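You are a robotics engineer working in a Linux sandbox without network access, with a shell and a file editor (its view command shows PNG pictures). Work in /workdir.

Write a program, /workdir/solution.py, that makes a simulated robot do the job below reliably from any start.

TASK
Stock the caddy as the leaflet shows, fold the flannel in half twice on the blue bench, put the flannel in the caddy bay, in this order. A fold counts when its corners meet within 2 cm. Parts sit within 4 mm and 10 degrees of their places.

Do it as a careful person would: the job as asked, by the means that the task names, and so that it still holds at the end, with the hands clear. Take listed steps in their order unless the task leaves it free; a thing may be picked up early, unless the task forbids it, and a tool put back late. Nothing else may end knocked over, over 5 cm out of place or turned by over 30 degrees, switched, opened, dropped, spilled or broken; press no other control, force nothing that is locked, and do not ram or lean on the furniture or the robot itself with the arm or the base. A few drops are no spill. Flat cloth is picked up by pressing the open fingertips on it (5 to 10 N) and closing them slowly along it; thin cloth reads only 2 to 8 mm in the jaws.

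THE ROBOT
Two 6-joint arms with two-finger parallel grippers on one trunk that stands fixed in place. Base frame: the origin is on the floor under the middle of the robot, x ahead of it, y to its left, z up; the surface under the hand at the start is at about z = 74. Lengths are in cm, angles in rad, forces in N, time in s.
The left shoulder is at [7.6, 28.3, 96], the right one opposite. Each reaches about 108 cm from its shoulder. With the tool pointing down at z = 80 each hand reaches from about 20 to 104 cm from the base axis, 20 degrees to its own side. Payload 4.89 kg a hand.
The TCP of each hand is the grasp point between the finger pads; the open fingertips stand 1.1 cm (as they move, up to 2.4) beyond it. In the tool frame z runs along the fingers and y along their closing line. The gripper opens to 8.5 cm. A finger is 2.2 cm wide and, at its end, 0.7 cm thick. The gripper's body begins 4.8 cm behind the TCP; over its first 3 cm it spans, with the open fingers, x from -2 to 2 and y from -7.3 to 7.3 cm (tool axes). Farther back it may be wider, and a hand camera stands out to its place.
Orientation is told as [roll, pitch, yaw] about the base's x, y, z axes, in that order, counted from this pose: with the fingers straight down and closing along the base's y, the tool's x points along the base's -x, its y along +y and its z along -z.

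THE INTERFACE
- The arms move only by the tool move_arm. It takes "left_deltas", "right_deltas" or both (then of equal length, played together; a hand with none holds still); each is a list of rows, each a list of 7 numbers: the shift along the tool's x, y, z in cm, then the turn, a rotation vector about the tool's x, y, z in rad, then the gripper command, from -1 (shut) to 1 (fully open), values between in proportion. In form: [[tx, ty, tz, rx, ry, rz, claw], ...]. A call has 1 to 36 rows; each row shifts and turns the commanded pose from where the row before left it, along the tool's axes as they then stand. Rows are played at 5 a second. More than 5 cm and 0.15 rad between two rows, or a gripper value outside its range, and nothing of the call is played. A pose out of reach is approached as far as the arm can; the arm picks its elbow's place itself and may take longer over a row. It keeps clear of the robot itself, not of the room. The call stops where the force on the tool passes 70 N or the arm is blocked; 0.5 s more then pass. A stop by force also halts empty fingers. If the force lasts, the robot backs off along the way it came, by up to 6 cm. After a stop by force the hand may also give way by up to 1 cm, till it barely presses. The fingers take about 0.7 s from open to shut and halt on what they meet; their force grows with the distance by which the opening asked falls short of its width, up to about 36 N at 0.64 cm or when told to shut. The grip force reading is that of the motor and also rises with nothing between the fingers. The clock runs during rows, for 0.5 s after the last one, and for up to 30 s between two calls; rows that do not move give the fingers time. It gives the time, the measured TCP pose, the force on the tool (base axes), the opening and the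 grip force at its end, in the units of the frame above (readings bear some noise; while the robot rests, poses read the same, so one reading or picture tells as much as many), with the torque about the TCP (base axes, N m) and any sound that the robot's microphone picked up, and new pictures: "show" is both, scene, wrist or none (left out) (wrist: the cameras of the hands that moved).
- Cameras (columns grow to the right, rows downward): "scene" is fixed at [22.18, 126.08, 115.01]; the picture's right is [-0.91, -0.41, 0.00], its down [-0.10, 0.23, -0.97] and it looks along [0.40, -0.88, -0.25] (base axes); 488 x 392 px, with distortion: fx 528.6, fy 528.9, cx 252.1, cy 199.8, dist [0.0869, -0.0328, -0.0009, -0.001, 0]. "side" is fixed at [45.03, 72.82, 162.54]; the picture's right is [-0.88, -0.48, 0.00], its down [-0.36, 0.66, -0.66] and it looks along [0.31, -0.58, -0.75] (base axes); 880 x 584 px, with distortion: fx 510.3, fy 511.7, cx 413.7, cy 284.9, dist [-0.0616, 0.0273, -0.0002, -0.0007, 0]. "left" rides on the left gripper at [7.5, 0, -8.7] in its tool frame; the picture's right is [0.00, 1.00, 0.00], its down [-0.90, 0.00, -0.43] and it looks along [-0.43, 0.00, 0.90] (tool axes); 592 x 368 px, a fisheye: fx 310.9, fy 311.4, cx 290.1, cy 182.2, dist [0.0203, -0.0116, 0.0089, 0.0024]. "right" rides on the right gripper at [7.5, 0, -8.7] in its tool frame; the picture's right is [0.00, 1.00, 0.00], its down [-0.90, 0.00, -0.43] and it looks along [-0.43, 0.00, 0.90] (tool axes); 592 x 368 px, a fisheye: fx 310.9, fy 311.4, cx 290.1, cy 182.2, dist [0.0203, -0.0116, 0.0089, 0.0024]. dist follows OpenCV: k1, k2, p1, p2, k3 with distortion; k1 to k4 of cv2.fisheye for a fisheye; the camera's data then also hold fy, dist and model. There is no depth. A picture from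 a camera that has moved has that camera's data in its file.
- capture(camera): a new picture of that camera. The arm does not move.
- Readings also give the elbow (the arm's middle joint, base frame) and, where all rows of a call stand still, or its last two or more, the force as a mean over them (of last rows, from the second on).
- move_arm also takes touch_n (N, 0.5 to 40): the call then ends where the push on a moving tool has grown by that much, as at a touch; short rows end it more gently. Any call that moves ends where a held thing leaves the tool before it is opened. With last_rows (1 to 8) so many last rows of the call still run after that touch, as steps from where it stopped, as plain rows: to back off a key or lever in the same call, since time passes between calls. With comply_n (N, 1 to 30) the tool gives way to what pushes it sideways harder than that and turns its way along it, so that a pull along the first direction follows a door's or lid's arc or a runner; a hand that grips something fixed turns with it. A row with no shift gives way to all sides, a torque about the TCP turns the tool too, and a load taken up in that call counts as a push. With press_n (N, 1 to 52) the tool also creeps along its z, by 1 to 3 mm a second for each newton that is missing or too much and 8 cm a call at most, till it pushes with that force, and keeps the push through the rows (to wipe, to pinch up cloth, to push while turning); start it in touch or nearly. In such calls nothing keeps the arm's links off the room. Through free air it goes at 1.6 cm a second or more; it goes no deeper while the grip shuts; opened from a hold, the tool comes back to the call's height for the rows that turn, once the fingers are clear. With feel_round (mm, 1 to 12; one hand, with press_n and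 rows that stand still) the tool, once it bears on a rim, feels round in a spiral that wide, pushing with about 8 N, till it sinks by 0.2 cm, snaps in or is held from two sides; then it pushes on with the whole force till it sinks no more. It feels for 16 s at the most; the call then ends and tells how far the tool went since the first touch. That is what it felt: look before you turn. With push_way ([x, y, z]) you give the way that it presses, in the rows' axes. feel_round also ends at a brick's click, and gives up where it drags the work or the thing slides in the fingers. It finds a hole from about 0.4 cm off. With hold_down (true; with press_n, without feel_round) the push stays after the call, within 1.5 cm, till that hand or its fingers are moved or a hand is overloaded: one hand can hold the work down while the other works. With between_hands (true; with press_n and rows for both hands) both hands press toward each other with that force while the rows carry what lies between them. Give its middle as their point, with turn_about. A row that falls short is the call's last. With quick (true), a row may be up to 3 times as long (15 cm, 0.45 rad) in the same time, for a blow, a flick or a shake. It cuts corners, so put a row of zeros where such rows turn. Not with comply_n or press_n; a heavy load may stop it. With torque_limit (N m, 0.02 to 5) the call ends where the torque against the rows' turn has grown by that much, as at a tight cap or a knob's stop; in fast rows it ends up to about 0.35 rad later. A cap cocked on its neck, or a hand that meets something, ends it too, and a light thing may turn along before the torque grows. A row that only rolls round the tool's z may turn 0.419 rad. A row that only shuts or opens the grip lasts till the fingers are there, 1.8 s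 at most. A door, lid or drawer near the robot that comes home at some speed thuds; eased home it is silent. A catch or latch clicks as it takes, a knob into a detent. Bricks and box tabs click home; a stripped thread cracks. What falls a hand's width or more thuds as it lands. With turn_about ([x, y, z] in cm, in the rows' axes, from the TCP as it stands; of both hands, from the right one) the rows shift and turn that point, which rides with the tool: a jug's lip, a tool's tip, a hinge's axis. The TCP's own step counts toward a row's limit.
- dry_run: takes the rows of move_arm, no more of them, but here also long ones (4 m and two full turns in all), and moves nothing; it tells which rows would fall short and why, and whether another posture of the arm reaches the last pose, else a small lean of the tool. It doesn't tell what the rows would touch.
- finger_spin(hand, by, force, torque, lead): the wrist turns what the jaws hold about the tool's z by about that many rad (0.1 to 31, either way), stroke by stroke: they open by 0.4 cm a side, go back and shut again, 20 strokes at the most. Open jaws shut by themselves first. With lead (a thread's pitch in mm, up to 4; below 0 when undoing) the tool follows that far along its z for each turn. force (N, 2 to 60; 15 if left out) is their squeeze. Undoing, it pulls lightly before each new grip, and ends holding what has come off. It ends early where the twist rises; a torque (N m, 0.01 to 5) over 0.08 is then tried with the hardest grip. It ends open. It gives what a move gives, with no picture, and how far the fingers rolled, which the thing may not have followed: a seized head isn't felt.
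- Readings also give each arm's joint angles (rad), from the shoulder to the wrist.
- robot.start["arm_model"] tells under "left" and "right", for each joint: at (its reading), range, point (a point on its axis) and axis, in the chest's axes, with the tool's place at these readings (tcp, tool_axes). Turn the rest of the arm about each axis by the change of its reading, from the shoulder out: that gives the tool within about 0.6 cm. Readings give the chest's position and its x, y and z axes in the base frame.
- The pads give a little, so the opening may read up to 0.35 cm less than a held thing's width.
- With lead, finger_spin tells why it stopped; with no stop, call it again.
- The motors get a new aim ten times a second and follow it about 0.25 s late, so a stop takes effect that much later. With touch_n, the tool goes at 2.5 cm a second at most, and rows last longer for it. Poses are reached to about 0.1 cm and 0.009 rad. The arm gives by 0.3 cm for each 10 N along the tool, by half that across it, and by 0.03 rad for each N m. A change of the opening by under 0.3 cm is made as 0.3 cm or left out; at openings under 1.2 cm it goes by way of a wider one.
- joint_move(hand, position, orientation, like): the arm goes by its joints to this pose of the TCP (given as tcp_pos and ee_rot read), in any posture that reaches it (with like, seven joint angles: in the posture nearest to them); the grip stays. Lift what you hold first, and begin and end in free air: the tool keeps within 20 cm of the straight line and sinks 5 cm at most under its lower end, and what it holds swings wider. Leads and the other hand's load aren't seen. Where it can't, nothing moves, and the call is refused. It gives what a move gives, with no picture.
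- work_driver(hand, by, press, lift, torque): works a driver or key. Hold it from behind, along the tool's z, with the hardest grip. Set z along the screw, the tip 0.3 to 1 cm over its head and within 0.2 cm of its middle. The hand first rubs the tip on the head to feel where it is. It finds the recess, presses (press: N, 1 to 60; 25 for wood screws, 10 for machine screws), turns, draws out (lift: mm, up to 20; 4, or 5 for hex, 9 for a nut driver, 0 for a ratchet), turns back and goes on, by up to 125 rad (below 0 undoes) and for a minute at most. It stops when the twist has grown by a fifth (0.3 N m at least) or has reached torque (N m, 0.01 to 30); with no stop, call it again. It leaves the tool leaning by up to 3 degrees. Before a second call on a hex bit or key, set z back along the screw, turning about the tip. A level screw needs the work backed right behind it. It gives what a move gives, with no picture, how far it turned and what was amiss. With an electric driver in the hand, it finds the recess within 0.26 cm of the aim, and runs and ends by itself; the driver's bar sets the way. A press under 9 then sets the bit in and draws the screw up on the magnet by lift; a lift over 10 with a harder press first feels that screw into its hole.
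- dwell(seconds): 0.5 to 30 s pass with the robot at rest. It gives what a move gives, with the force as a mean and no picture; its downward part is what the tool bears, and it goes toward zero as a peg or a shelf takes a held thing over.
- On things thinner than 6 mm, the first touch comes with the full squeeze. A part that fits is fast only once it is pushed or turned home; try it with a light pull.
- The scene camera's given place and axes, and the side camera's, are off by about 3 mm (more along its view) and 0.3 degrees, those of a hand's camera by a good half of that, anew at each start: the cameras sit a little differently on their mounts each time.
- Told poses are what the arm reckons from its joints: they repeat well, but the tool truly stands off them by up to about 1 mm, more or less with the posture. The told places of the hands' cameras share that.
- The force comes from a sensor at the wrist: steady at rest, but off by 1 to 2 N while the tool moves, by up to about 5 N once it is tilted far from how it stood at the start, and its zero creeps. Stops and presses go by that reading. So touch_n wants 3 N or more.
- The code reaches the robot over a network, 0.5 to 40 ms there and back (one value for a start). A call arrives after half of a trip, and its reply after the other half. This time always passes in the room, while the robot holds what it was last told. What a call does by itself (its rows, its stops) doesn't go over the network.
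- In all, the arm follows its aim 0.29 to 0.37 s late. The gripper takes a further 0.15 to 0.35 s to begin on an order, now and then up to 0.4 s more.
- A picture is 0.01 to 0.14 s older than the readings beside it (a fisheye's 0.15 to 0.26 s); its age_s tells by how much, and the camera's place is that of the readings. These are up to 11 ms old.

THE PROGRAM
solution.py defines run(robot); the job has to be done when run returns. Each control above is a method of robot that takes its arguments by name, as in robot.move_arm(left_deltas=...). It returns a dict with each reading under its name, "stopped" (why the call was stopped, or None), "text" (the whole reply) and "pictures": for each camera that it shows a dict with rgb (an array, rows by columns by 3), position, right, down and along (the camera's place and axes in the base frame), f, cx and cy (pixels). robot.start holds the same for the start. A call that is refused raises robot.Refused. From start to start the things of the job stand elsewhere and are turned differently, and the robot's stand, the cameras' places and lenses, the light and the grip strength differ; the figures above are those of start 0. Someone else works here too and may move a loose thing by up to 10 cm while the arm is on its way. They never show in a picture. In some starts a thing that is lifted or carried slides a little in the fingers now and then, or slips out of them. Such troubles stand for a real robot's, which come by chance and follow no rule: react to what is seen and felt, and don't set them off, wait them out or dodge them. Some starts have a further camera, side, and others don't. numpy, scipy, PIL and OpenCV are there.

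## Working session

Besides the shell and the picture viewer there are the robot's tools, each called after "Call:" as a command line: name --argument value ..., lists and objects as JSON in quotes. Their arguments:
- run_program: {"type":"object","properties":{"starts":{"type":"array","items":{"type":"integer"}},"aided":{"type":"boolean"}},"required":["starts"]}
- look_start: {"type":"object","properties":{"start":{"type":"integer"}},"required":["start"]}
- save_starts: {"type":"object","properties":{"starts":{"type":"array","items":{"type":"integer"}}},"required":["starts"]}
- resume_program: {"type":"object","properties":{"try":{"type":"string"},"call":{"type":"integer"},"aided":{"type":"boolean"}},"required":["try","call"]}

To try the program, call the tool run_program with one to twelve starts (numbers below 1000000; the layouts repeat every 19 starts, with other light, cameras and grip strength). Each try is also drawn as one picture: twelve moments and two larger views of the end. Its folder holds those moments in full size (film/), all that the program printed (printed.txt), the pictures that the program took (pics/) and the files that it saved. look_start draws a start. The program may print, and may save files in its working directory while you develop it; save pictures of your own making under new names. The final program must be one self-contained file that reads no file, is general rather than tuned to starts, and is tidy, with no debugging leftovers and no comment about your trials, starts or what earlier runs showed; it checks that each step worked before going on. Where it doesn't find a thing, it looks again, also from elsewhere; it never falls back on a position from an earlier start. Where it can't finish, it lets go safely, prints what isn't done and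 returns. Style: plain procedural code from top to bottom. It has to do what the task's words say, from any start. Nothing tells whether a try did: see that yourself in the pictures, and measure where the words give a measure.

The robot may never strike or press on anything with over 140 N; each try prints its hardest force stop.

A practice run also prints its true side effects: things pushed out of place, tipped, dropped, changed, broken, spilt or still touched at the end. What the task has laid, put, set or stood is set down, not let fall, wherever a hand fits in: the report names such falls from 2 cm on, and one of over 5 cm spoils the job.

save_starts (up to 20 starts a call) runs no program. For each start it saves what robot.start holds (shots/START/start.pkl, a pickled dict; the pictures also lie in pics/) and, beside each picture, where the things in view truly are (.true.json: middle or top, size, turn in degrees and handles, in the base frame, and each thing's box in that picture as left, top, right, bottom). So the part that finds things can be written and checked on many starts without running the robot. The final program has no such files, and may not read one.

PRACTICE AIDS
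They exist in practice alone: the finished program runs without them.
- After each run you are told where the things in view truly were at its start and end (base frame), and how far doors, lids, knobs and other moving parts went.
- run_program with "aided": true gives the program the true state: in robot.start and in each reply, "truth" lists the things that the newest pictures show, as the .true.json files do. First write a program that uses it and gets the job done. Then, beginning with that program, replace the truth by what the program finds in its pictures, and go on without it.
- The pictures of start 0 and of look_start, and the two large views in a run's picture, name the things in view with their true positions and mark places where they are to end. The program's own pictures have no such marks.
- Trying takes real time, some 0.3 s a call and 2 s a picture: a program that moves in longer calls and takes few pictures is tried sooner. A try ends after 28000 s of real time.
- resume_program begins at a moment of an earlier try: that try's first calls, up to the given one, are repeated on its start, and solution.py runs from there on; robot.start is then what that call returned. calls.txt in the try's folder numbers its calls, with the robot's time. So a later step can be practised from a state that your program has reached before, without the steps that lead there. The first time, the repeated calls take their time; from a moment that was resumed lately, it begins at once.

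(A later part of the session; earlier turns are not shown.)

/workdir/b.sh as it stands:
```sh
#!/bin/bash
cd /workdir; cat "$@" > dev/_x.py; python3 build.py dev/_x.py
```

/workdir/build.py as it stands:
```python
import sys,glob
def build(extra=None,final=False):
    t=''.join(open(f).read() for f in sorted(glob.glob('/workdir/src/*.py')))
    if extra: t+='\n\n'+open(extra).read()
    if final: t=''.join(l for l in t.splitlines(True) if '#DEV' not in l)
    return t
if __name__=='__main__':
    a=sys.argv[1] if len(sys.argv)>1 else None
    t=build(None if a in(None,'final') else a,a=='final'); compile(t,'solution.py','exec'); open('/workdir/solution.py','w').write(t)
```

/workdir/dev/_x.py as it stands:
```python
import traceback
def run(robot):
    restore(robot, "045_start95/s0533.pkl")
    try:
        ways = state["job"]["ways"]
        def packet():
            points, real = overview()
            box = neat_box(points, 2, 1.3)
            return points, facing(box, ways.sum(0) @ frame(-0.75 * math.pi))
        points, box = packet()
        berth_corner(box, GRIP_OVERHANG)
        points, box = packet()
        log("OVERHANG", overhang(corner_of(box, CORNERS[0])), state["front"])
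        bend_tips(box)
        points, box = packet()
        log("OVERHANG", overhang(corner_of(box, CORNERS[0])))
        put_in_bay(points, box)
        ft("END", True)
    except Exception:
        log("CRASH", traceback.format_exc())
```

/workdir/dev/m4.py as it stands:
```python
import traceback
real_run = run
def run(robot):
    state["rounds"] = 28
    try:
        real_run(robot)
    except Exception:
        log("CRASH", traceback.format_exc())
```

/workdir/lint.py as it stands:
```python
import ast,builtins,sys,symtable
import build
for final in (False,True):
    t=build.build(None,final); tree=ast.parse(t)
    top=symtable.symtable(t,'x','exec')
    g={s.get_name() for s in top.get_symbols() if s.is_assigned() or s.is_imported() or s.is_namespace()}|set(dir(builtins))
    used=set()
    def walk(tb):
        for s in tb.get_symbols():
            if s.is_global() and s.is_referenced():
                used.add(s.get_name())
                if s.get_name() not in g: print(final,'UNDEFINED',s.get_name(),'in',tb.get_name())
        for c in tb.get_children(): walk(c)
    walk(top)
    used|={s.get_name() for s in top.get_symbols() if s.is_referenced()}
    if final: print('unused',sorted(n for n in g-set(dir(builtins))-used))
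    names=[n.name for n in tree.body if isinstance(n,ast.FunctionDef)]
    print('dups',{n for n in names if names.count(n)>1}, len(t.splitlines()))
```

```bash
cd /workdir; cat src/d_stock.py
```

```text
# ---------------------------------------------------------------- looking round

def survey():
    """Pictures of the whole bench from both hands. Keeps the maps of its top and of its bare part."""
    views = []
    for x, y, z in ((56.0, 27.0, 126.0), (72.0, 21.0, 120.0)):
        travel({hand: route(hand, *camera_pose([x, y * SIDE[hand], z]), BENCH_Z + 16, OPEN) for hand in HANDS}, step=4.8, rest=1)
        views += [look(hand) for hand in HANDS]
    state["bare"] = bare_bench(views)
    state["top"] = filled_hull(largest(state["bare"]))
    if state["top"].sum() * CELL ** 2 < 2000:
        raise Trouble("the blue bench is not in sight")
    return views


def view_from_above(hand, xy, distance, yaw=None):
    """A picture with the fingers pointing at this place on the bench from that far."""
    away = outward(hand, xy)
    for lean in (0.0, 0.15, 0.3, 0.45, 0.6, 0.75):
        axes = tool_axes(bearing(away) if yaw is None else yaw, lean * away)
        position = at_height(xy, BENCH_Z) - distance * axes[:, 2]
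        if spare_reach(hand, position, axes) > 1:
            travel({hand: route(hand, position, axes, min(position[2], BENCH_Z + 16), OPEN)}, step=4.8, rest=1)
            return look(hand)
    raise Trouble("a place on the bench is out of reach")


def hand_for(xy, swap):
    """The right hand where it reaches well, since it serves the caddy; with `swap` the other one, if it reaches."""
    spare = {hand: spare_reach(hand, at_height(xy, BENCH_Z + 14), tool_axes()) for hand in HANDS}
    hand = "right" if spare["right"] > min(2.0, spare["left"]) and xy[1] < 25.0 else "left"
    return OTHER[hand] if swap and spare[OTHER[hand]] > 0 and SIDE[hand] * xy[1] < 30.0 else hand


def measure_caddy(views, empty):
    """Finds the caddy by its empty pockets. While all are empty, they also calibrate the right camera."""
    caddy = spot_caddy(views)
    if caddy is None:
        raise Trouble("the caddy is not in sight")
    park("left")
    close = []
    for turn, height in ((-1.3, 9.0), (0.0, 19.0), (0.0, 9.0), (1.55, 9.0)):
        yaw = wrap(caddy[2] + turn)
        position = from_caddy(caddy, (-11.5, 0.0)) + at_height(2.5 * heading(yaw), height)
        if spare_reach("right", position, tool_axes(yaw)) > 0:
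            travel({"right": route("right", position, tool_axes(yaw), position[2], OPEN)}, step=4.8, rest=3)
            close.append(look("right"))
    if not close:
        raise Trouble("the caddy is out of reach")
    caddy = fit_caddy(close, caddy, empty, spans=(1.0, 0.6))[0]
    caddy, mount, agreeing = fit_caddy(close, caddy, empty, calibrate=len(empty) == len(POCKETS))
    log("caddy", caddy, mount * [1, 1, 1, 57, 57, 57], agreeing, state["T"].get("caddy bay"))  #DEV
    if agreeing < 0.25 * len(rim_points(empty)[0]):
        raise Trouble("the caddy's pockets are not clear in the pictures")
    state["caddy"], state["mount"]["right"] = caddy, mount
    note_things(state["bare"])


def caddy_map(margin):
    return (np.abs((MAP_XY - state["caddy"][:2]) @ frame(state["caddy"][2]).T) < CADDY_SIZE / 2 + margin).all(-1)


def block_map():
    if "block" not in state:
        return np.zeros(MAP_XY.shape[:2], bool)
    return (np.abs((MAP_XY - state["block"]["middle"][:2]) @ frame(state["block"]["yaw"]).T) < (4.9, 2.4)).all(-1)


def part_on_bench(view, name):
    """The part as this picture shows it on the bench, or None. Neither the block nor a drawing on the leaflet may pass for it."""
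    allowed = (state["inside"] > -2.0) & ~caddy_map(-1.0) & (state["room"] > -3.0)
    return spot_part(view, name, allowed if name == "block" else allowed & ~block_map())


def spot_parts(views, names):
    """Notes where the pictures show these parts on the bench."""
    for name in names:
        found = [part for part in (part_on_bench(view, name) for view in views) if part]
        state["spotted"][name] = [part["middle"][:2] for part in sorted(found, key=lambda part: -part["match"])]
        log("spotted", name, [(p["middle"], round(p["match"], 2)) for p in found])  #DEV


def find_part(name, swap=False):
    """Looks closely at the part where it was last seen, else seeks it anew. Gives the hand, the part and the picture."""
    for _ in range(3):
        for _ in range(8):
            if not state["spotted"][name]:
                break
            xy = state["spotted"][name].pop(0)
            hand = "left" if name == "block" else hand_for(xy, swap)
            park(OTHER[hand])
            view = view_from_above(hand, xy, 16.0)
            part = part_on_bench(view, name)
            log("close", name, part and (part["middle"], round(part["match"], 2), part["rest"][2]))  #DEV
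            if part and part["match"] > 0.4:
                state["spotted"][name] = [part["middle"][:2]]
                if np.linalg.norm(part["middle"][:2] - xy) < 3:
                    return hand, part, view
        spot_parts(survey(), [name])
        note_things(state["bare"])
    raise Trouble(f"the {name} is not in sight")


# ---------------------------------------------------------------- handling the parts

# How far below the top the fingertips take an upright part, and the widths that the jaws meet along its x, y and z.
GRIPS = {"jar": (2.0, (4.4, 4.4, None)), "brush": (1.1, (None, 2.4, 3.8)), "eraser": (1.2, (4.8, 2.0, None)),
         "white dauber": (2.0, (2.4, 2.4, None)), "red dauber": (2.0, (2.4, 2.4, None)), "block": (1.4, (None, 4.5, None))}
CARRY = 8.0
TALLEST = 6.5
POCKET_DEPTH = 1.85


def clearance(view, part, points):
    """The least room round these points, from what the picture shows besides the part and the bench."""
    key = ("room", part["name"])
    if key not in view:
        pixels = np.stack(np.mgrid[:view["rgb"].shape[0], :view["rgb"].shape[1]][::-1], -1)
        beyond = map_value(depth_inside(state["top"]), on_level(view, pixels, BENCH_Z)) < 0.7
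        free = view["bench"] | beyond | ~view["seen"] | hull_mask(view, clouds_of(part["name"], part["middle"], part["axes"]), 5)
        free = cv2.morphologyEx(free.astype(np.uint8), cv2.MORPH_CLOSE, disc(2)) > 0
        view[key] = ndimage.distance_transform_edt(free) - ndimage.distance_transform_edt(~free)
    room = sample(view[key], project(view, points), 50.0)
    return (room * np.linalg.norm(points - view["position"], axis=1) / view["focal"][0]).min()


def turns_to_go(name, axes):
    """How many quarter turns in the jaws it takes to stand the part upright."""
    rise = abs(axes[2, 2]) if name == "eraser" else axes[2, 2]
    return 0 if rise > 0.9 else 2 if rise < -0.9 or (name == "brush" and abs(axes[2, 1]) > 0.9) else 1


def upright_grips(hand, part):
    """Ways to take an upright part from above: the tool's axes, the fingertips' place, the width, and how the part is to rest next."""
    depth, (lengthwise, crosswise, _) = GRIPS[part["name"]]
    tips = part["middle"] + UP * (half_height(part["name"], UPRIGHT) - depth)
    if part["name"] in ROUND:
        ways = [(yaw, crosswise, True) for yaw in np.radians(np.arange(-120, 121, 15))]
    else:
        ways = [(wrap(part["yaw"] + turn), crosswise, lengthwise is None) for turn in (0, math.pi)]
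        ways += [(wrap(part["yaw"] + turn), lengthwise, True) for turn in (-math.pi / 2, math.pi / 2) if lengthwise]
    for yaw, width, fits in ways:
        along = heading(yaw) * np.sign(heading(yaw) @ outward(hand, tips))
        for lean, aside in itertools.product((0.0, 0.15, 0.3, 0.45), (0.0, -2.0, 2.0) if width < 3 and part["name"] not in ROUND else (0.0,)):
            final = fits and hand == "right" and lean == aside == 0
            yield {"axes": tool_axes(yaw, lean * along), "tips": tips + at_height(aside * along, 0.0), "width": width,
                   "next": None if final else UPRIGHT, "merit": (1.2 if final else 0.5 * fits * (width < 3)) - 3 * lean - 0.3 * abs(aside)}


def lying_grips(hand, part):
    """Ways to take a fallen part: aslant, to give it a quarter turn toward upright, or from above, only to bring it into the open."""
    name, axes = part["name"], part["axes"]
    for index, width in enumerate(GRIPS[name][1]):
        for hinge in (axes[:, index], -axes[:, index]) if width and abs(axes[2, index]) < 0.05 else ():
            turned = spin(hinge * math.pi / 2) @ axes
            if turns_to_go(name, turned) >= turns_to_go(name, axes):
                continue
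            top = np.cross(UP, hinge)
            if name in ROUND:
                point = part["middle"] + (axes[:, 2] if turned[2, 2] > 0.9 else UP) * (half_height(name, UPRIGHT) - 1.0)
            else:
                point = part["middle"] + UP * min(half_height(name, axes) - 1.1, 3.0) + top * min(half_height(name, turned) - 0.8, 3.0)
            ways = [(0.6, 1, True), (0.95, -1, True), *itertools.product((0.0, -0.2, 0.2, -0.4, 0.4), (1, -1), (False,))]
            for slant, facing, turning in ways:
                tool = tool_axes(bearing(-facing * top), -slant * top[:2])
                depth = min(0.8, (point[2] - BENCH_Z - 0.25 - 1.1 * math.sin(abs(slant))) / math.cos(slant))
                crowding = overlap(arm_balls(hand, point - (2.2 - depth) * tool[:, 2], tool)[:-6], TALLEST) if turning else 0.0
                if depth > 0.2 * (name in ROUND):
                    yield {"axes": tool, "tips": point + depth * tool[:, 2], "width": width, "merit": 2.3 * turning - abs(slant) - 2 * crowding,
                           "next": (UPRIGHT if turned[2, 2] > 0.9 else turned) if turning else axes}


def choose_grip(hand, part, view):
    """The grip in reach that has the most merit and room for the fingers."""
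    best = (-math.inf, None)
    for grip in (upright_grips if part["rest"] is UPRIGHT else lying_grips)(hand, part):
        axes, width = grip["axes"], grip["width"]
        position = grip["tips"] - axes[:, 2] * tip_length(width)
        if min(spare_reach(hand, position + UP * rise, axes) for rise in (0, CARRY)) < 0.3:
            continue
        for spare in (2.0, 1.2):
            half = (width + spare) / 2
            fingers = box_points((-1.1, 0, 1.1), (-half - 0.9, -half, half, half + 0.9), (2.3, 1.0))
            room = min(clearance(view, part, position + fingers @ axes.T), 0.5)
            score = grip["merit"] + 3 * room + 0.2 * spare - 0.15 * abs(yaw_and_lean(axes)[0] - 0.2)
            if score > best[0]:
                best = (score, {**grip, "spare": spare})
    if best[1] is None:
        raise Trouble(f"the {part['name']} is out of reach")
    log("grip", round(best[0], 2), np.r_[yaw_and_lean(best[1]["axes"])], best[1]["tips"], best[1]["width"], best[1]["spare"], best[1]["next"] is None or best[1]["next"][2])  #DEV
    return best[1]


def pick_part(hand, part, grip, lift=CARRY):
    """Takes the part and lifts it. Gives how it sits in the hand."""
    name, axes, width, spare = part["name"], grip["axes"], grip["width"], grip["spare"]
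    depth = part["middle"][2] + half_height(name, part["axes"]) - grip["tips"][2]
    above = grip["tips"] - axes[:, 2] * tip_length(width) + UP * (depth + 3.5)
    travel({hand: route(hand, above, axes, BENCH_Z + 14, OPEN)}, rest=2)
    seen = fit_resting(look(hand), name, part["rest"], part["middle"][:2], part["yaw"], rounds=3)
    log("pregrasp", name, seen["middle"], round(seen["yaw"], 3), round(seen["match"], 2), "first", part["middle"], round(part["yaw"], 3))  #DEV
    if seen["match"] < 0.3 or np.linalg.norm(seen["middle"] - part["middle"]) > 1.0:
        raise Trouble(f"the {name} is not where it was")
    any_yaw = name in ROUND and abs(part["axes"][2, 2]) > 0.9
    turn = spin(UP * (0.0 if any_yaw else seen["yaw"] - part["yaw"]))
    axes = turn @ axes
    position = seen["middle"] + turn @ (grip["tips"] - part["middle"]) - axes[:, 2] * tip_length(width)
    move(hand, position + UP * (depth + 1.5), axes, width + spare, rest=1)
    if not move(hand, position, axes, step=0.5, touch_n=6.0):
        raise Trouble(f"the fingers met something beside the {name}")
    settle(hand, position, axes)
    play({hand: [(*state["pose"][hand], opened) for opened in (width + spare / 2, width + 0.1, width - 0.4, 0.0, 0.0)]})
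    held = {"name": name, "width": opening(hand), "middle": axes.T @ (seen["middle"] - place_of(hand)) * [1, 0, 1],
            "axes": axes.T @ turn @ part["axes"]}
    if abs(opening(hand) - width + 0.1) > 0.5:
        move(hand, width=width + spare, rest=2)
        raise Trouble(f"the grip on the {name} failed")
    look(hand)  #DEV
    move(hand, position + UP * lift, step=2.5, rest=1)
    check_held(hand, held)
    log("held", held["width"], held["middle"])  #DEV
    return held


def carrying_pose(held, foot, part_axes):
    """The tool's pose that rests the held part on the point `foot`, turned as given."""
    axes = part_axes @ held["axes"].T
    return foot + UP * half_height(held["name"], part_axes) - axes @ held["middle"], axes


def check_held(hand, held):
    if abs(opening(hand) - held["width"]) > 0.5:
        state["spotted"][held["name"]] = [place_of(hand)[:2]]
        raise Trouble(f"the {held['name']} slipped out of the fingers")


def let_go(hand, held, spare):
    position, axes = state["pose"][hand]
    play({hand: [(position, axes, held["width"] + share * spare) for share in (0.5, 1.0, 1.0)]})
    move(hand, position + UP * 4.0, step=1.2)


def free_spot():
    """A bare place on the bench that both hands reach."""
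    room = np.minimum(np.minimum(state["room"], state["inside"]), 10.0)
    for places in state["spotted"].values():
        for xy in places[:2]:
            room = np.minimum(room, np.linalg.norm(MAP_XY - xy, axis=-1) - 1.5)
    far = np.max([np.linalg.norm(MAP_XY - shoulder(hand)[:2], axis=-1) for hand in HANDS], 0)
    score = room - 0.05 * far - 5 * np.maximum(far - 87, 0)
    return MAP_XY[np.unravel_index(score.argmax(), score.shape)]


def set_down(hand, held, rest):
    """Rests the held part in the open, turned so that it is easy to take again."""
    name, xy, options = held["name"], free_spot(), []
    for yaw in np.radians(np.arange(0, 360, 15)):
        part_axes = spin(yaw * UP) @ rest
        position, axes = carrying_pose(held, at_height(xy, BENCH_Z), part_axes)
        if min(spare_reach(hand, position + UP * rise, axes) for rise in (0, CARRY)) > 0.5:
            part = {"name": name, "middle": at_height(xy, BENCH_Z + half_height(name, rest)), "axes": part_axes}
            merits = [grip["merit"] for grip in lying_grips("right", part) if spare_reach("right", grip["tips"], grip["axes"]) > 3.0]
            options.append((max(merits, default=0.0) - 2 * overlap(arm_balls(hand, position, axes)[:-6], TALLEST)
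                            - 0.2 * abs(yaw_and_lean(axes)[0] - yaw_of(hand)) - 0.2 * abs(yaw_and_lean(axes)[0]), position, axes))
    if not options:
        raise Trouble(f"there is no place in reach for the {name}")
    _, position, axes = max(options, key=lambda option: option[0])
    state["spotted"][name] = [xy]
    height = max(position[2] + CARRY, place_of(hand)[2])
    travel({hand: [(at_height(place_of(hand), height),), (at_height(position, height), axes), (position + UP * 1.5,)]}, step=3.0, rest=1)
    check_held(hand, held)
    look(hand)  #DEV
    move(hand, position - UP * 0.6, axes, step=0.25, touch_n=3.0)
    if np.linalg.norm(place_of(hand) - position) > 2.0:
        raise Trouble(f"the {name} did not get down to the bench")
    log("set down at", xy, place_of(hand) - position, np.r_[yaw_and_lean(axes)], round(_, 2))  #DEV
    let_go(hand, held, 2.0)


def insert(held, empty):
    """Sets the held part into its pocket, feeling round for it where it does not sink in at once."""
    name, caddy = held["name"], state["caddy"]
    askew = bearing((DOWN @ held["axes"])[:, 0])
    turn = math.pi / 2 * (name == "jar") if name in ROUND else wrap(math.pi / 2 - askew - 0.1, math.pi) + 0.1
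    if name == "brush" and yaw_of("right") < caddy[2]:
        turn -= math.pi
    position, axes = carrying_pose(held, from_caddy(caddy, POCKETS[name][0]), spin((caddy[2] + turn + askew) * UP))
    watch = position + at_height(4.5 * heading(caddy[2] + turn), 5.5)
    travel({"right": [(at_height(watch, max(watch[2], place_of("right")[2])), axes), (watch,)]}, step=3.0, rest=3)
    check_held("right", held)
    view = look("right")
    view["seen"] &= ~hull_mask(view, clouds_of(name, place_of("right") + axes @ held["middle"], axes @ held["axes"]), 12)
    caddy, _, agreeing = fit_caddy([view], caddy, empty)
    log("caddy again", caddy - state["caddy"], agreeing)  #DEV
    if agreeing < 15:
        state["caddy lost"] = True
        raise Trouble("the caddy is not where it was")
    foot = from_caddy(caddy, POCKETS[name][0])
    position, axes = carrying_pose(held, foot, spin((caddy[2] + turn + askew) * UP))
    travel({"right": [(position + UP * 5.5, axes), (position + UP * 1.2,)]}, step=2.0, rest=1)
    look("right")  #DEV
    offsets = [np.zeros(2)] + [radius * heading(caddy[2] + turn + sixth * math.pi / 3) for radius in (0.16, 0.32) for sixth in (0, 3, 1, -1, 2, -2)]
    start = 0.4
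    for offset in offsets:
        aim = position + at_height(offset, 0.0)
        if not move("right", aim + UP * start, axes, step=0.4, touch_n=6.0):
            start = place_of("right")[2] - position[2] + 0.4
        settle("right", aim + UP * start, axes)
        check_held("right", held)
        move("right", aim - UP * 2.4, axes, step=0.2, touch_n=4.0)
        sunk = position[2] - place_of("right")[2]
        log("insert", name, offset, "sunk", round(sunk, 2))  #DEV
        check_held("right", held)
        if sunk > 0.85:
            let_go("right", held, 0.9)
            return foot
        if sunk > 0.6:
            break
        start = max(start, 0.4 - sunk)
        move("right", aim + UP * start, step=0.5)
    raise Trouble(f"the {name} does not go into its pocket")


def press_home(name, foot):
    """Feels with the shut fingertips for the part's top, and presses it down where it stands proud."""
    top = foot + UP * (2 * half_height(name, UPRIGHT) - POCKET_DEPTH + tip_length(0.0))
    travel({"right": [(top + UP * 2.5, None, 0.0)]}, rest=3)
    for force in (4.0, 15.0):
        move("right", top - UP * 0.8, step=0.3, touch_n=force)
        proud = place_of("right")[2] - top[2]
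        log("proud", name, round(proud, 2))  #DEV
        move("right", top + UP * 2.5, step=1.5)
        if proud < 0.2:
            break
    if abs(proud) > 0.3:
        raise Trouble(f"the {name} does not sit in its pocket")


def stock(name, empty):
    """Brings one part into its pocket, by way of the open bench where it has to be stood up or taken afresh."""
    failures = 0
    for _ in range(14):
        hand, held = "right", None
        try:
            if state.pop("caddy lost", False):
                measure_caddy(survey(), empty)
            hand, part, view = find_part(name, swap=failures % 2 == 1 and failures > 1)
            grip = choose_grip(hand, part, view)
            held = pick_part(hand, part, grip)
            if grip["next"] is None:
                press_home(name, insert(held, empty))
                return
            set_down(hand, held, grip["next"])
            failures = 0
        except Trouble as trouble:
            log("TROUBLE", trouble); look(hand); state["robot"].capture(camera="scene"); state["calls"] += 1  #DEV
            failures += 1
            move(hand, at_height(place_of(hand), max(place_of(hand)[2], BENCH_Z + 14)), step=2.0)
            if held and state["asked"][hand] == 0 and abs(opening(hand) - held["width"]) < 0.5:
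                set_down(hand, held, part["axes"])
            if failures > 5 or "sight" in str(trouble):
                raise
    raise Trouble(f"the {name} is not in the caddy")


def stock_caddy():
    views = survey()
    names = list(POCKETS)
    measure_caddy(views, names)
    state["spotted"] = {}
    spot_parts(views, ["block"])
    state["block"] = find_part("block")[1]
    spot_parts(views, names)
    for index, name in enumerate(names):
        stock(name, names[index:])
        del state["spotted"][name]


def shift_block(xy, yaw):
    """Carries the daubers' block just clear of the bench to this place, and looks whether it stands there."""
    for _ in range(6):
        hand, block, view = find_part("block")
        state["block"], turn = block, wrap(yaw - block["yaw"], math.pi)
        log("BLOCK", block["middle"], round(block["yaw"], 2), "goal", xy, round(yaw, 2))  #DEV
        if np.linalg.norm(block["middle"][:2] - xy) < 1.0 and abs(turn) < 0.1:
            return
        try:
            held = pick_part(hand, block, choose_grip(hand, block, view), 0.6)
            position, axes = carrying_pose(held, at_height(xy, BENCH_Z), spin(turn * UP) @ block["axes"])
            move(hand, position + 0.6 * UP, axes, step=2.0, rest=1)
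            check_held(hand, held)
            move(hand, position - 0.6 * UP, step=0.25, touch_n=3.0)
            let_go(hand, held, 2.0)
            state["spotted"]["block"] = [xy]
        except Trouble:
            log("TROUBLE block")  #DEV
            move(hand, width=OPEN, rest=3)
    raise Trouble("the block is not in its place")


def clear_block():
    """Makes room for the flannel: shifts the block to the left as far as the way is free."""
    survey()
    note_things(state["bare"])
    places = state["block"]["middle"][:2] + np.arange(27.0)[:, None] * LEFT
    ahead = places + 10.0 * LEFT
    free = np.minimum(map_value(state["room"], ahead), map_value(state["inside"], ahead)) > 4.0
    shift_block(places[max(np.cumprod(free).sum() - 1, 0)] + 4.0 * free[0] * LEFT, state["block"]["yaw"])
```

```bash
cd /workdir; sed -i 's/= 28/= 36/' dev/m4.py; ./b.sh dev/m4.py; python3 lint.py; rm -rf src_old13; cp -r src src_old13
```

```text
dups set() 2293
unused ['run']
dups set() 2203
```

Call:
run_program --starts '[109,110,111,112,113,114,115,116]' --aided true

```text
start 109: the program ran to its end; ended at 1061 s after 608 calls; force stops 0; side effects: none; picture: runs/053_start109/film.png
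truly, at the start (base frame, cm): cream jar middle [75.0, 46.2, 76.3], turned -120.0 degrees; welt brush middle [82.5, -6.5, 75.9], turned 64.0 degrees; suede eraser middle [70.9, 28.3, 75.7], turned 81.0 degrees; white dauber middle [65.3, 21.8, 76.9], turned -8.0 degrees; red dauber middle [92.6, 42.8, 76.9], turned -17.0 degrees; flannel middle [88.2, 16.8, 76.0], its own corners [[97.0, 23.4, 76.9], [90.8, 15.5, 74.1], [91.3, 6.1, 77.2], [82.4, 25.6, 74.1]], 25% lying open; blue bench top [94.7, -4.7, 74.0], turned -90.0 degrees; caddy bay top [86.2, -38.2, 74.5], turned -90.0 degrees; laces middle [72.2, 71.5, 74.9], turned -85.0 degrees; dauber block middle [67.2, 12.3, 75.0], turned -90.0 degrees; nail tin middle [82.2, 71.5, 74.8], turned -90.0 degrees; shine caddy middle [82.4, -38.2, 75.5], turned -90.0 degrees
truly, at the end (base frame, cm): cream jar middle [70.9, -30.3, 76.8], turned -56.0 degrees; welt brush middle [72.6, -39.1, 76.4], turned 90.0 degrees; suede eraser middle [69.0, -39.2, 76.2], turned 90.0 degrees; white dauber middle [69.0, -46.7, 77.3], turned -24.0 degrees; red dauber middle [72.8, -46.8, 77.3], turned -23.0 degrees; flannel middle [85.7, -37.9, 75.1], its own corners [[78.8, -29.7, 75.1], [77.4, -30.6, 75.1], [78.8, -30.3, 74.9], [77.7, -32.2, 74.6]], 27% lying open; blue bench top [94.7, -4.7, 74.0], turned -90.0 degrees; caddy bay top [86.2, -38.2, 74.5], turned -90.0 degrees; laces middle [72.2, 71.5, 74.9], turned -85.0 degrees

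start 110: the program ran to its end; ended at 987 s after 564 calls; force stops 0; side effects: none; picture: runs/053_start110/film.png
truly, at the start (base frame, cm): cream jar middle [66.6, 46.7, 76.3], turned 123.0 degrees; welt brush middle [62.5, 26.8, 75.9], turned -154.0 degrees; suede eraser middle [78.2, 50.4, 75.7], turned -119.0 degrees; white dauber middle [61.8, -3.5, 76.9], turned -75.0 degrees; red dauber middle [76.9, 4.2, 76.9], turned 144.0 degrees; flannel middle [86.7, 34.5, 76.2], its own corners [[91.0, 42.5, 78.1], [91.2, 33.8, 74.1], [90.3, 29.0, 76.8], [81.1, 39.4, 74.1]], 26% lying open; blue bench top [89.7, 0.3, 74.0], turned -90.0 degrees; caddy bay top [81.2, -33.2, 74.5], turned -90.0 degrees; dauber block middle [62.2, 17.3, 75.0], turned -90.0 degrees; shine caddy middle [77.4, -33.2, 75.5], turned -90.0 degrees
truly, at the end (base frame, cm): cream jar middle [65.9, -25.3, 76.8], turned -163.0 degrees; welt brush middle [67.8, -34.3, 76.4], turned -90.0 degrees; suede eraser middle [63.9, -34.3, 76.2], turned -90.0 degrees; white dauber middle [64.0, -41.7, 77.3], turned -89.0 degrees; red dauber middle [67.8, -41.8, 77.3], turned 130.0 degrees; flannel middle [80.9, -32.4, 75.1], its own corners [[73.7, -24.9, 74.8], [72.6, -26.9, 75.6], [73.1, -25.2, 75.1], [73.3, -25.4, 74.7]], 25% lying open; blue bench top [89.7, 0.3, 74.0], turned -90.0 degrees; caddy bay top [81.2, -33.2, 74.5], turned -90.0 degrees; dauber block middle [62.3, 17.5, 75.0], turned -90.0 degrees; shine caddy middle [77.4, -33.2, 75.5], turned -90.0 degrees

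start 111: the program ran to its end; ended at 1025 s after 567 calls; force stops 0; side effects: none; picture: runs/053_start111/film.png
truly, at the start (base frame, cm): cream jar middle [78.9, -8.3, 76.3], turned 176.0 degrees; welt brush middle [60.3, 28.1, 75.9], turned -101.0 degrees; suede eraser middle [70.1, 34.6, 75.7], turned -122.0 degrees; white dauber middle [75.9, 28.7, 76.9], turned 124.0 degrees; red dauber middle [62.8, 18.8, 76.9], turned -24.0 degrees; flannel middle [88.7, 15.5, 76.0], its own corners [[93.8, 23.1, 77.9], [93.1, 14.1, 74.1], [93.6, 5.9, 77.0], [81.4, 21.3, 74.1]], 22% lying open; blue bench top [89.7, -9.7, 74.0], turned -90.0 degrees; caddy bay top [81.2, -43.2, 74.5], turned -90.0 degrees; dauber block middle [62.2, 7.3, 75.0], turned -90.0 degrees; shine caddy middle [77.4, -43.2, 75.5], turned -90.0 degrees
truly, at the end (base frame, cm): cream jar middle [65.9, -35.5, 76.8], turned -109.0 degrees; welt brush middle [67.7, -44.4, 76.4], turned 90.0 degrees; suede eraser middle [63.9, -44.4, 76.2], turned -90.0 degrees; white dauber middle [64.0, -51.9, 77.3], turned 110.0 degrees; red dauber middle [67.8, -51.9, 77.3], turned -26.0 degrees; flannel middle [81.4, -42.1, 75.0], its own corners [[74.3, -35.6, 74.6], [72.8, -35.4, 75.8], [73.8, -34.5, 74.7], [74.2, -35.9, 74.7]], 27% lying open; blue bench top [89.7, -9.7, 74.0], turned -90.0 degrees; caddy bay top [81.2, -43.2, 74.5], turned -90.0 degrees; shine caddy middle [77.4, -43.2, 75.5], turned -90.0 degrees

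start 112: the program ran to its end; ended at 962 s after 574 calls; force stops 0; side effects: none; picture: runs/053_start112/film.png
truly, at the start (base frame, cm): cream jar middle [74.6, 52.7, 76.3], turned -26.0 degrees; welt brush middle [68.0, 43.5, 75.9], turned 108.0 degrees; suede eraser middle [63.5, 27.5, 75.7], turned 46.0 degrees; white dauber middle [70.5, 22.1, 76.9], turned 94.0 degrees; red dauber middle [76.8, 45.1, 76.9], turned 48.0 degrees; flannel middle [88.5, 28.0, 76.0], its own corners [[95.5, 37.2, 75.6], [92.8, 27.5, 74.1], [96.1, 17.4, 75.4], [80.2, 33.2, 74.1]], 26% lying open; blue bench top [89.7, 0.3, 74.0], turned -90.0 degrees; caddy bay top [81.2, -33.2, 74.5], turned -90.0 degrees; dauber block middle [62.2, 17.3, 75.0], turned -90.0 degrees; shine caddy middle [77.4, -33.2, 75.5], turned -90.0 degrees; laces middle [67.2, 76.5, 74.9], turned -85.0 degrees; nail tin middle [77.2, 76.5, 74.8], turned -90.0 degrees
truly, at the end (base frame, cm): cream jar middle [65.9, -25.4, 76.8], turned 31.0 degrees; welt brush middle [67.7, -34.3, 76.4], turned 90.0 degrees; suede eraser middle [63.9, -34.3, 76.2], turned 90.0 degrees; white dauber middle [64.1, -41.8, 77.3], turned 79.0 degrees; red dauber middle [67.9, -41.8, 77.3], turned 18.0 degrees; flannel middle [81.4, -31.7, 75.0], its own corners [[74.0, -24.1, 74.8], [74.2, -24.8, 74.7], [74.5, -24.3, 74.6], [73.5, -24.5, 75.2]], 26% lying open; blue bench top [89.7, 0.3, 74.0], turned -90.0 degrees; caddy bay top [81.2, -33.2, 74.5], turned -90.0 degrees; dauber block middle [62.4, 17.0, 75.0], turned -90.0 degrees; shine caddy middle [77.4, -33.2, 75.5], turned -90.0 degrees

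start 113: the program ran to its end; ended at 1097 s after 628 calls; force stops 0; side effects: none; picture: runs/053_start113/film.png
truly, at the start (base frame, cm): cream jar middle [64.0, 38.2, 76.3], turned -58.0 degrees; welt brush middle [86.0, 49.4, 75.9], turned -24.0 degrees; suede eraser middle [63.3, 30.8, 75.7], turned 31.0 degrees; white dauber middle [81.1, 13.6, 76.9], turned -17.0 degrees; red dauber middle [75.5, 34.9, 76.9], turned 109.0 degrees; flannel middle [90.0, 30.4, 75.8], its own corners [[94.4, 39.1, 77.5], [96.0, 29.0, 74.1], [97.1, 19.9, 76.8], [85.7, 33.5, 74.1]], 30% lying open; blue bench top [89.7, 0.3, 74.0], turned -90.0 degrees; caddy bay top [81.2, -33.2, 74.5], turned -90.0 degrees; dauber block middle [62.2, 17.3, 75.0], turned -90.0 degrees; shine caddy middle [77.4, -33.2, 75.5], turned -90.0 degrees
truly, at the end (base frame, cm): cream jar middle [66.0, -25.5, 76.8], turned 17.0 degrees; welt brush middle [67.7, -34.3, 76.4], turned -90.0 degrees; suede eraser middle [64.0, -34.4, 76.2], turned 90.0 degrees; white dauber middle [64.0, -41.9, 77.3], turned -46.0 degrees; red dauber middle [67.8, -41.9, 77.3], turned 96.0 degrees; flannel middle [80.9, -32.2, 74.9], its own corners [[73.8, -24.2, 74.6], [72.7, -25.2, 75.0], [73.4, -25.3, 74.6], [73.0, -25.8, 74.6]], 27% lying open; blue bench top [89.7, 0.3, 74.0], turned -90.0 degrees; caddy bay top [81.2, -33.2, 74.5], turned -90.0 degrees; dauber block middle [62.5, 17.3, 75.0], turned -90.0 degrees; shine caddy middle [77.4, -33.2, 75.5], turned -90.0 degrees

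start 114: the program ran to its end; ended at 915 s after 530 calls; force stops 0; side effects: none; picture: runs/053_start114/film.png
truly, at the start (base frame, cm): cream jar middle [77.6, 42.9, 76.3], turned -107.0 degrees; welt brush middle [89.7, 31.7, 75.9], turned -58.0 degrees; suede eraser middle [73.2, 13.4, 75.7], turned 69.0 degrees; white dauber middle [62.6, 19.9, 76.9], turned -127.0 degrees; red dauber middle [77.7, 27.4, 76.9], turned 180.0 degrees; flannel middle [91.1, 15.1, 75.8], its own corners [[97.4, 22.6, 74.4], [95.0, 13.3, 74.1], [95.9, 4.3, 76.1], [80.1, 21.1, 74.1]], 28% lying open; blue bench top [94.7, -9.7, 74.0], turned -90.0 degrees; caddy bay top [86.2, -43.2, 74.5], turned -90.0 degrees; dauber block middle [67.2, 7.3, 75.0], turned -90.0 degrees; laces middle [72.2, 66.5, 74.9], turned -85.0 degrees
truly, at the end (base frame, cm): cream jar middle [71.1, -35.6, 76.8], turned -45.0 degrees; welt brush middle [72.9, -44.4, 76.4], turned -90.0 degrees; suede eraser middle [68.9, -44.4, 76.2], turned 90.0 degrees; white dauber middle [69.1, -51.9, 77.3], turned -143.0 degrees; red dauber middle [72.9, -51.8, 77.3], turned 176.0 degrees; flannel middle [85.4, -43.6, 75.0], its own corners [[79.8, -35.8, 74.6], [79.1, -35.8, 74.6], [78.0, -35.4, 74.7], [76.6, -37.6, 75.0]], 27% lying open; blue bench top [94.7, -9.7, 74.0], turned -90.0 degrees; caddy bay top [86.2, -43.2, 74.5], turned -90.0 degrees; laces middle [72.2, 66.5, 74.9], turned -85.0 degrees

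start 115: the program ran to its end; ended at 1531 s after 850 calls; force stops 0; side effects: none; picture: runs/053_start115/film.png
truly, at the start (base frame, cm): cream jar middle [62.1, 40.6, 76.3], turned -107.0 degrees; welt brush middle [63.0, 31.6, 75.9], turned -71.0 degrees; suede eraser middle [87.3, 38.1, 75.7], turned -105.0 degrees; white dauber middle [64.5, 19.8, 76.9], turned 90.0 degrees; red dauber middle [76.9, 3.0, 76.9], turned 136.0 degrees; flannel middle [87.3, 19.4, 76.3], its own corners [[94.9, 27.5, 76.5], [90.5, 17.7, 74.1], [92.4, 9.9, 77.1], [80.1, 23.9, 74.1]], 26% lying open; blue bench top [89.7, -4.7, 74.0], turned -90.0 degrees; caddy bay top [81.2, -38.2, 74.5], turned -90.0 degrees; dauber block middle [62.2, 12.3, 75.0], turned -90.0 degrees; laces middle [67.2, 71.5, 74.9], turned -85.0 degrees; shine caddy middle [77.4, -38.2, 75.5], turned -90.0 degrees; nail tin middle [77.2, 71.5, 74.8], turned -90.0 degrees
truly, at the end (base frame, cm): cream jar middle [66.1, -30.5, 76.8], turned -33.0 degrees; welt brush middle [67.9, -39.1, 76.4], turned -90.0 degrees; suede eraser middle [63.9, -39.3, 76.2], turned -90.0 degrees; white dauber middle [64.0, -46.9, 77.3], turned -19.0 degrees; red dauber middle [67.7, -46.8, 77.3], turned 109.0 degrees; flannel middle [80.4, -38.5, 75.0], its own corners [[73.1, -30.7, 75.5], [73.0, -31.4, 75.4], [73.4, -30.8, 74.8], [74.9, -32.2, 74.7]], 25% lying open; blue bench top [89.7, -4.7, 74.0], turned -90.0 degrees; caddy bay top [81.2, -38.2, 74.5], turned -90.0 degrees; laces middle [67.2, 71.5, 74.9], turned -85.0 degrees; shine caddy middle [77.4, -38.2, 75.5], turned -90.0 degrees

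start 116: the program ran to its end; ended at 959 s after 538 calls; force stops 0; side effects: none; picture: runs/053_start116/film.png
truly, at the start (base frame, cm): cream jar middle [74.0, 41.1, 76.3], turned -98.0 degrees; welt brush middle [63.6, 42.3, 75.9], turned 80.0 degrees; suede eraser middle [84.0, 29.5, 75.7], turned 106.0 degrees; white dauber middle [64.5, 23.6, 76.9], turned -138.0 degrees; red dauber middle [72.5, 29.5, 76.9], turned 75.0 degrees; flannel middle [85.1, 15.5, 75.8], its own corners [[93.5, 23.2, 75.6], [88.7, 13.6, 74.1], [84.8, 4.0, 79.2], [77.6, 22.0, 74.1]], 28% lying open; blue bench top [89.7, -9.7, 74.0], turned -90.0 degrees; caddy bay top [81.2, -43.2, 74.5], turned -90.0 degrees; dauber block middle [62.2, 7.3, 75.0], turned -90.0 degrees; shine caddy middle [77.4, -43.2, 75.5], turned -90.0 degrees
truly, at the end (base frame, cm): cream jar middle [65.8, -35.4, 76.8], turned -24.0 degrees; welt brush middle [67.7, -44.4, 76.4], turned -90.0 degrees; suede eraser middle [64.0, -44.4, 76.2], turned 90.0 degrees; white dauber middle [64.0, -51.9, 77.3], turned -154.0 degrees; red dauber middle [67.9, -51.9, 77.3], turned 41.0 degrees; flannel middle [81.4, -42.6, 74.9], its own corners [[74.1, -36.1, 74.6], [74.2, -36.3, 74.8], [73.1, -34.7, 74.6], [73.9, -34.4, 74.8]], 27% lying open; blue bench top [89.7, -9.7, 74.0], turned -90.0 degrees; caddy bay top [81.2, -43.2, 74.5], turned -90.0 degrees; laces middle [67.2, 66.5, 74.9], turned -85.0 degrees; shine caddy middle [77.4, -43.2, 75.5], turned -90.0 degrees; glue middle [67.2, 76.0, 74.9], turned -85.0 degrees
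```

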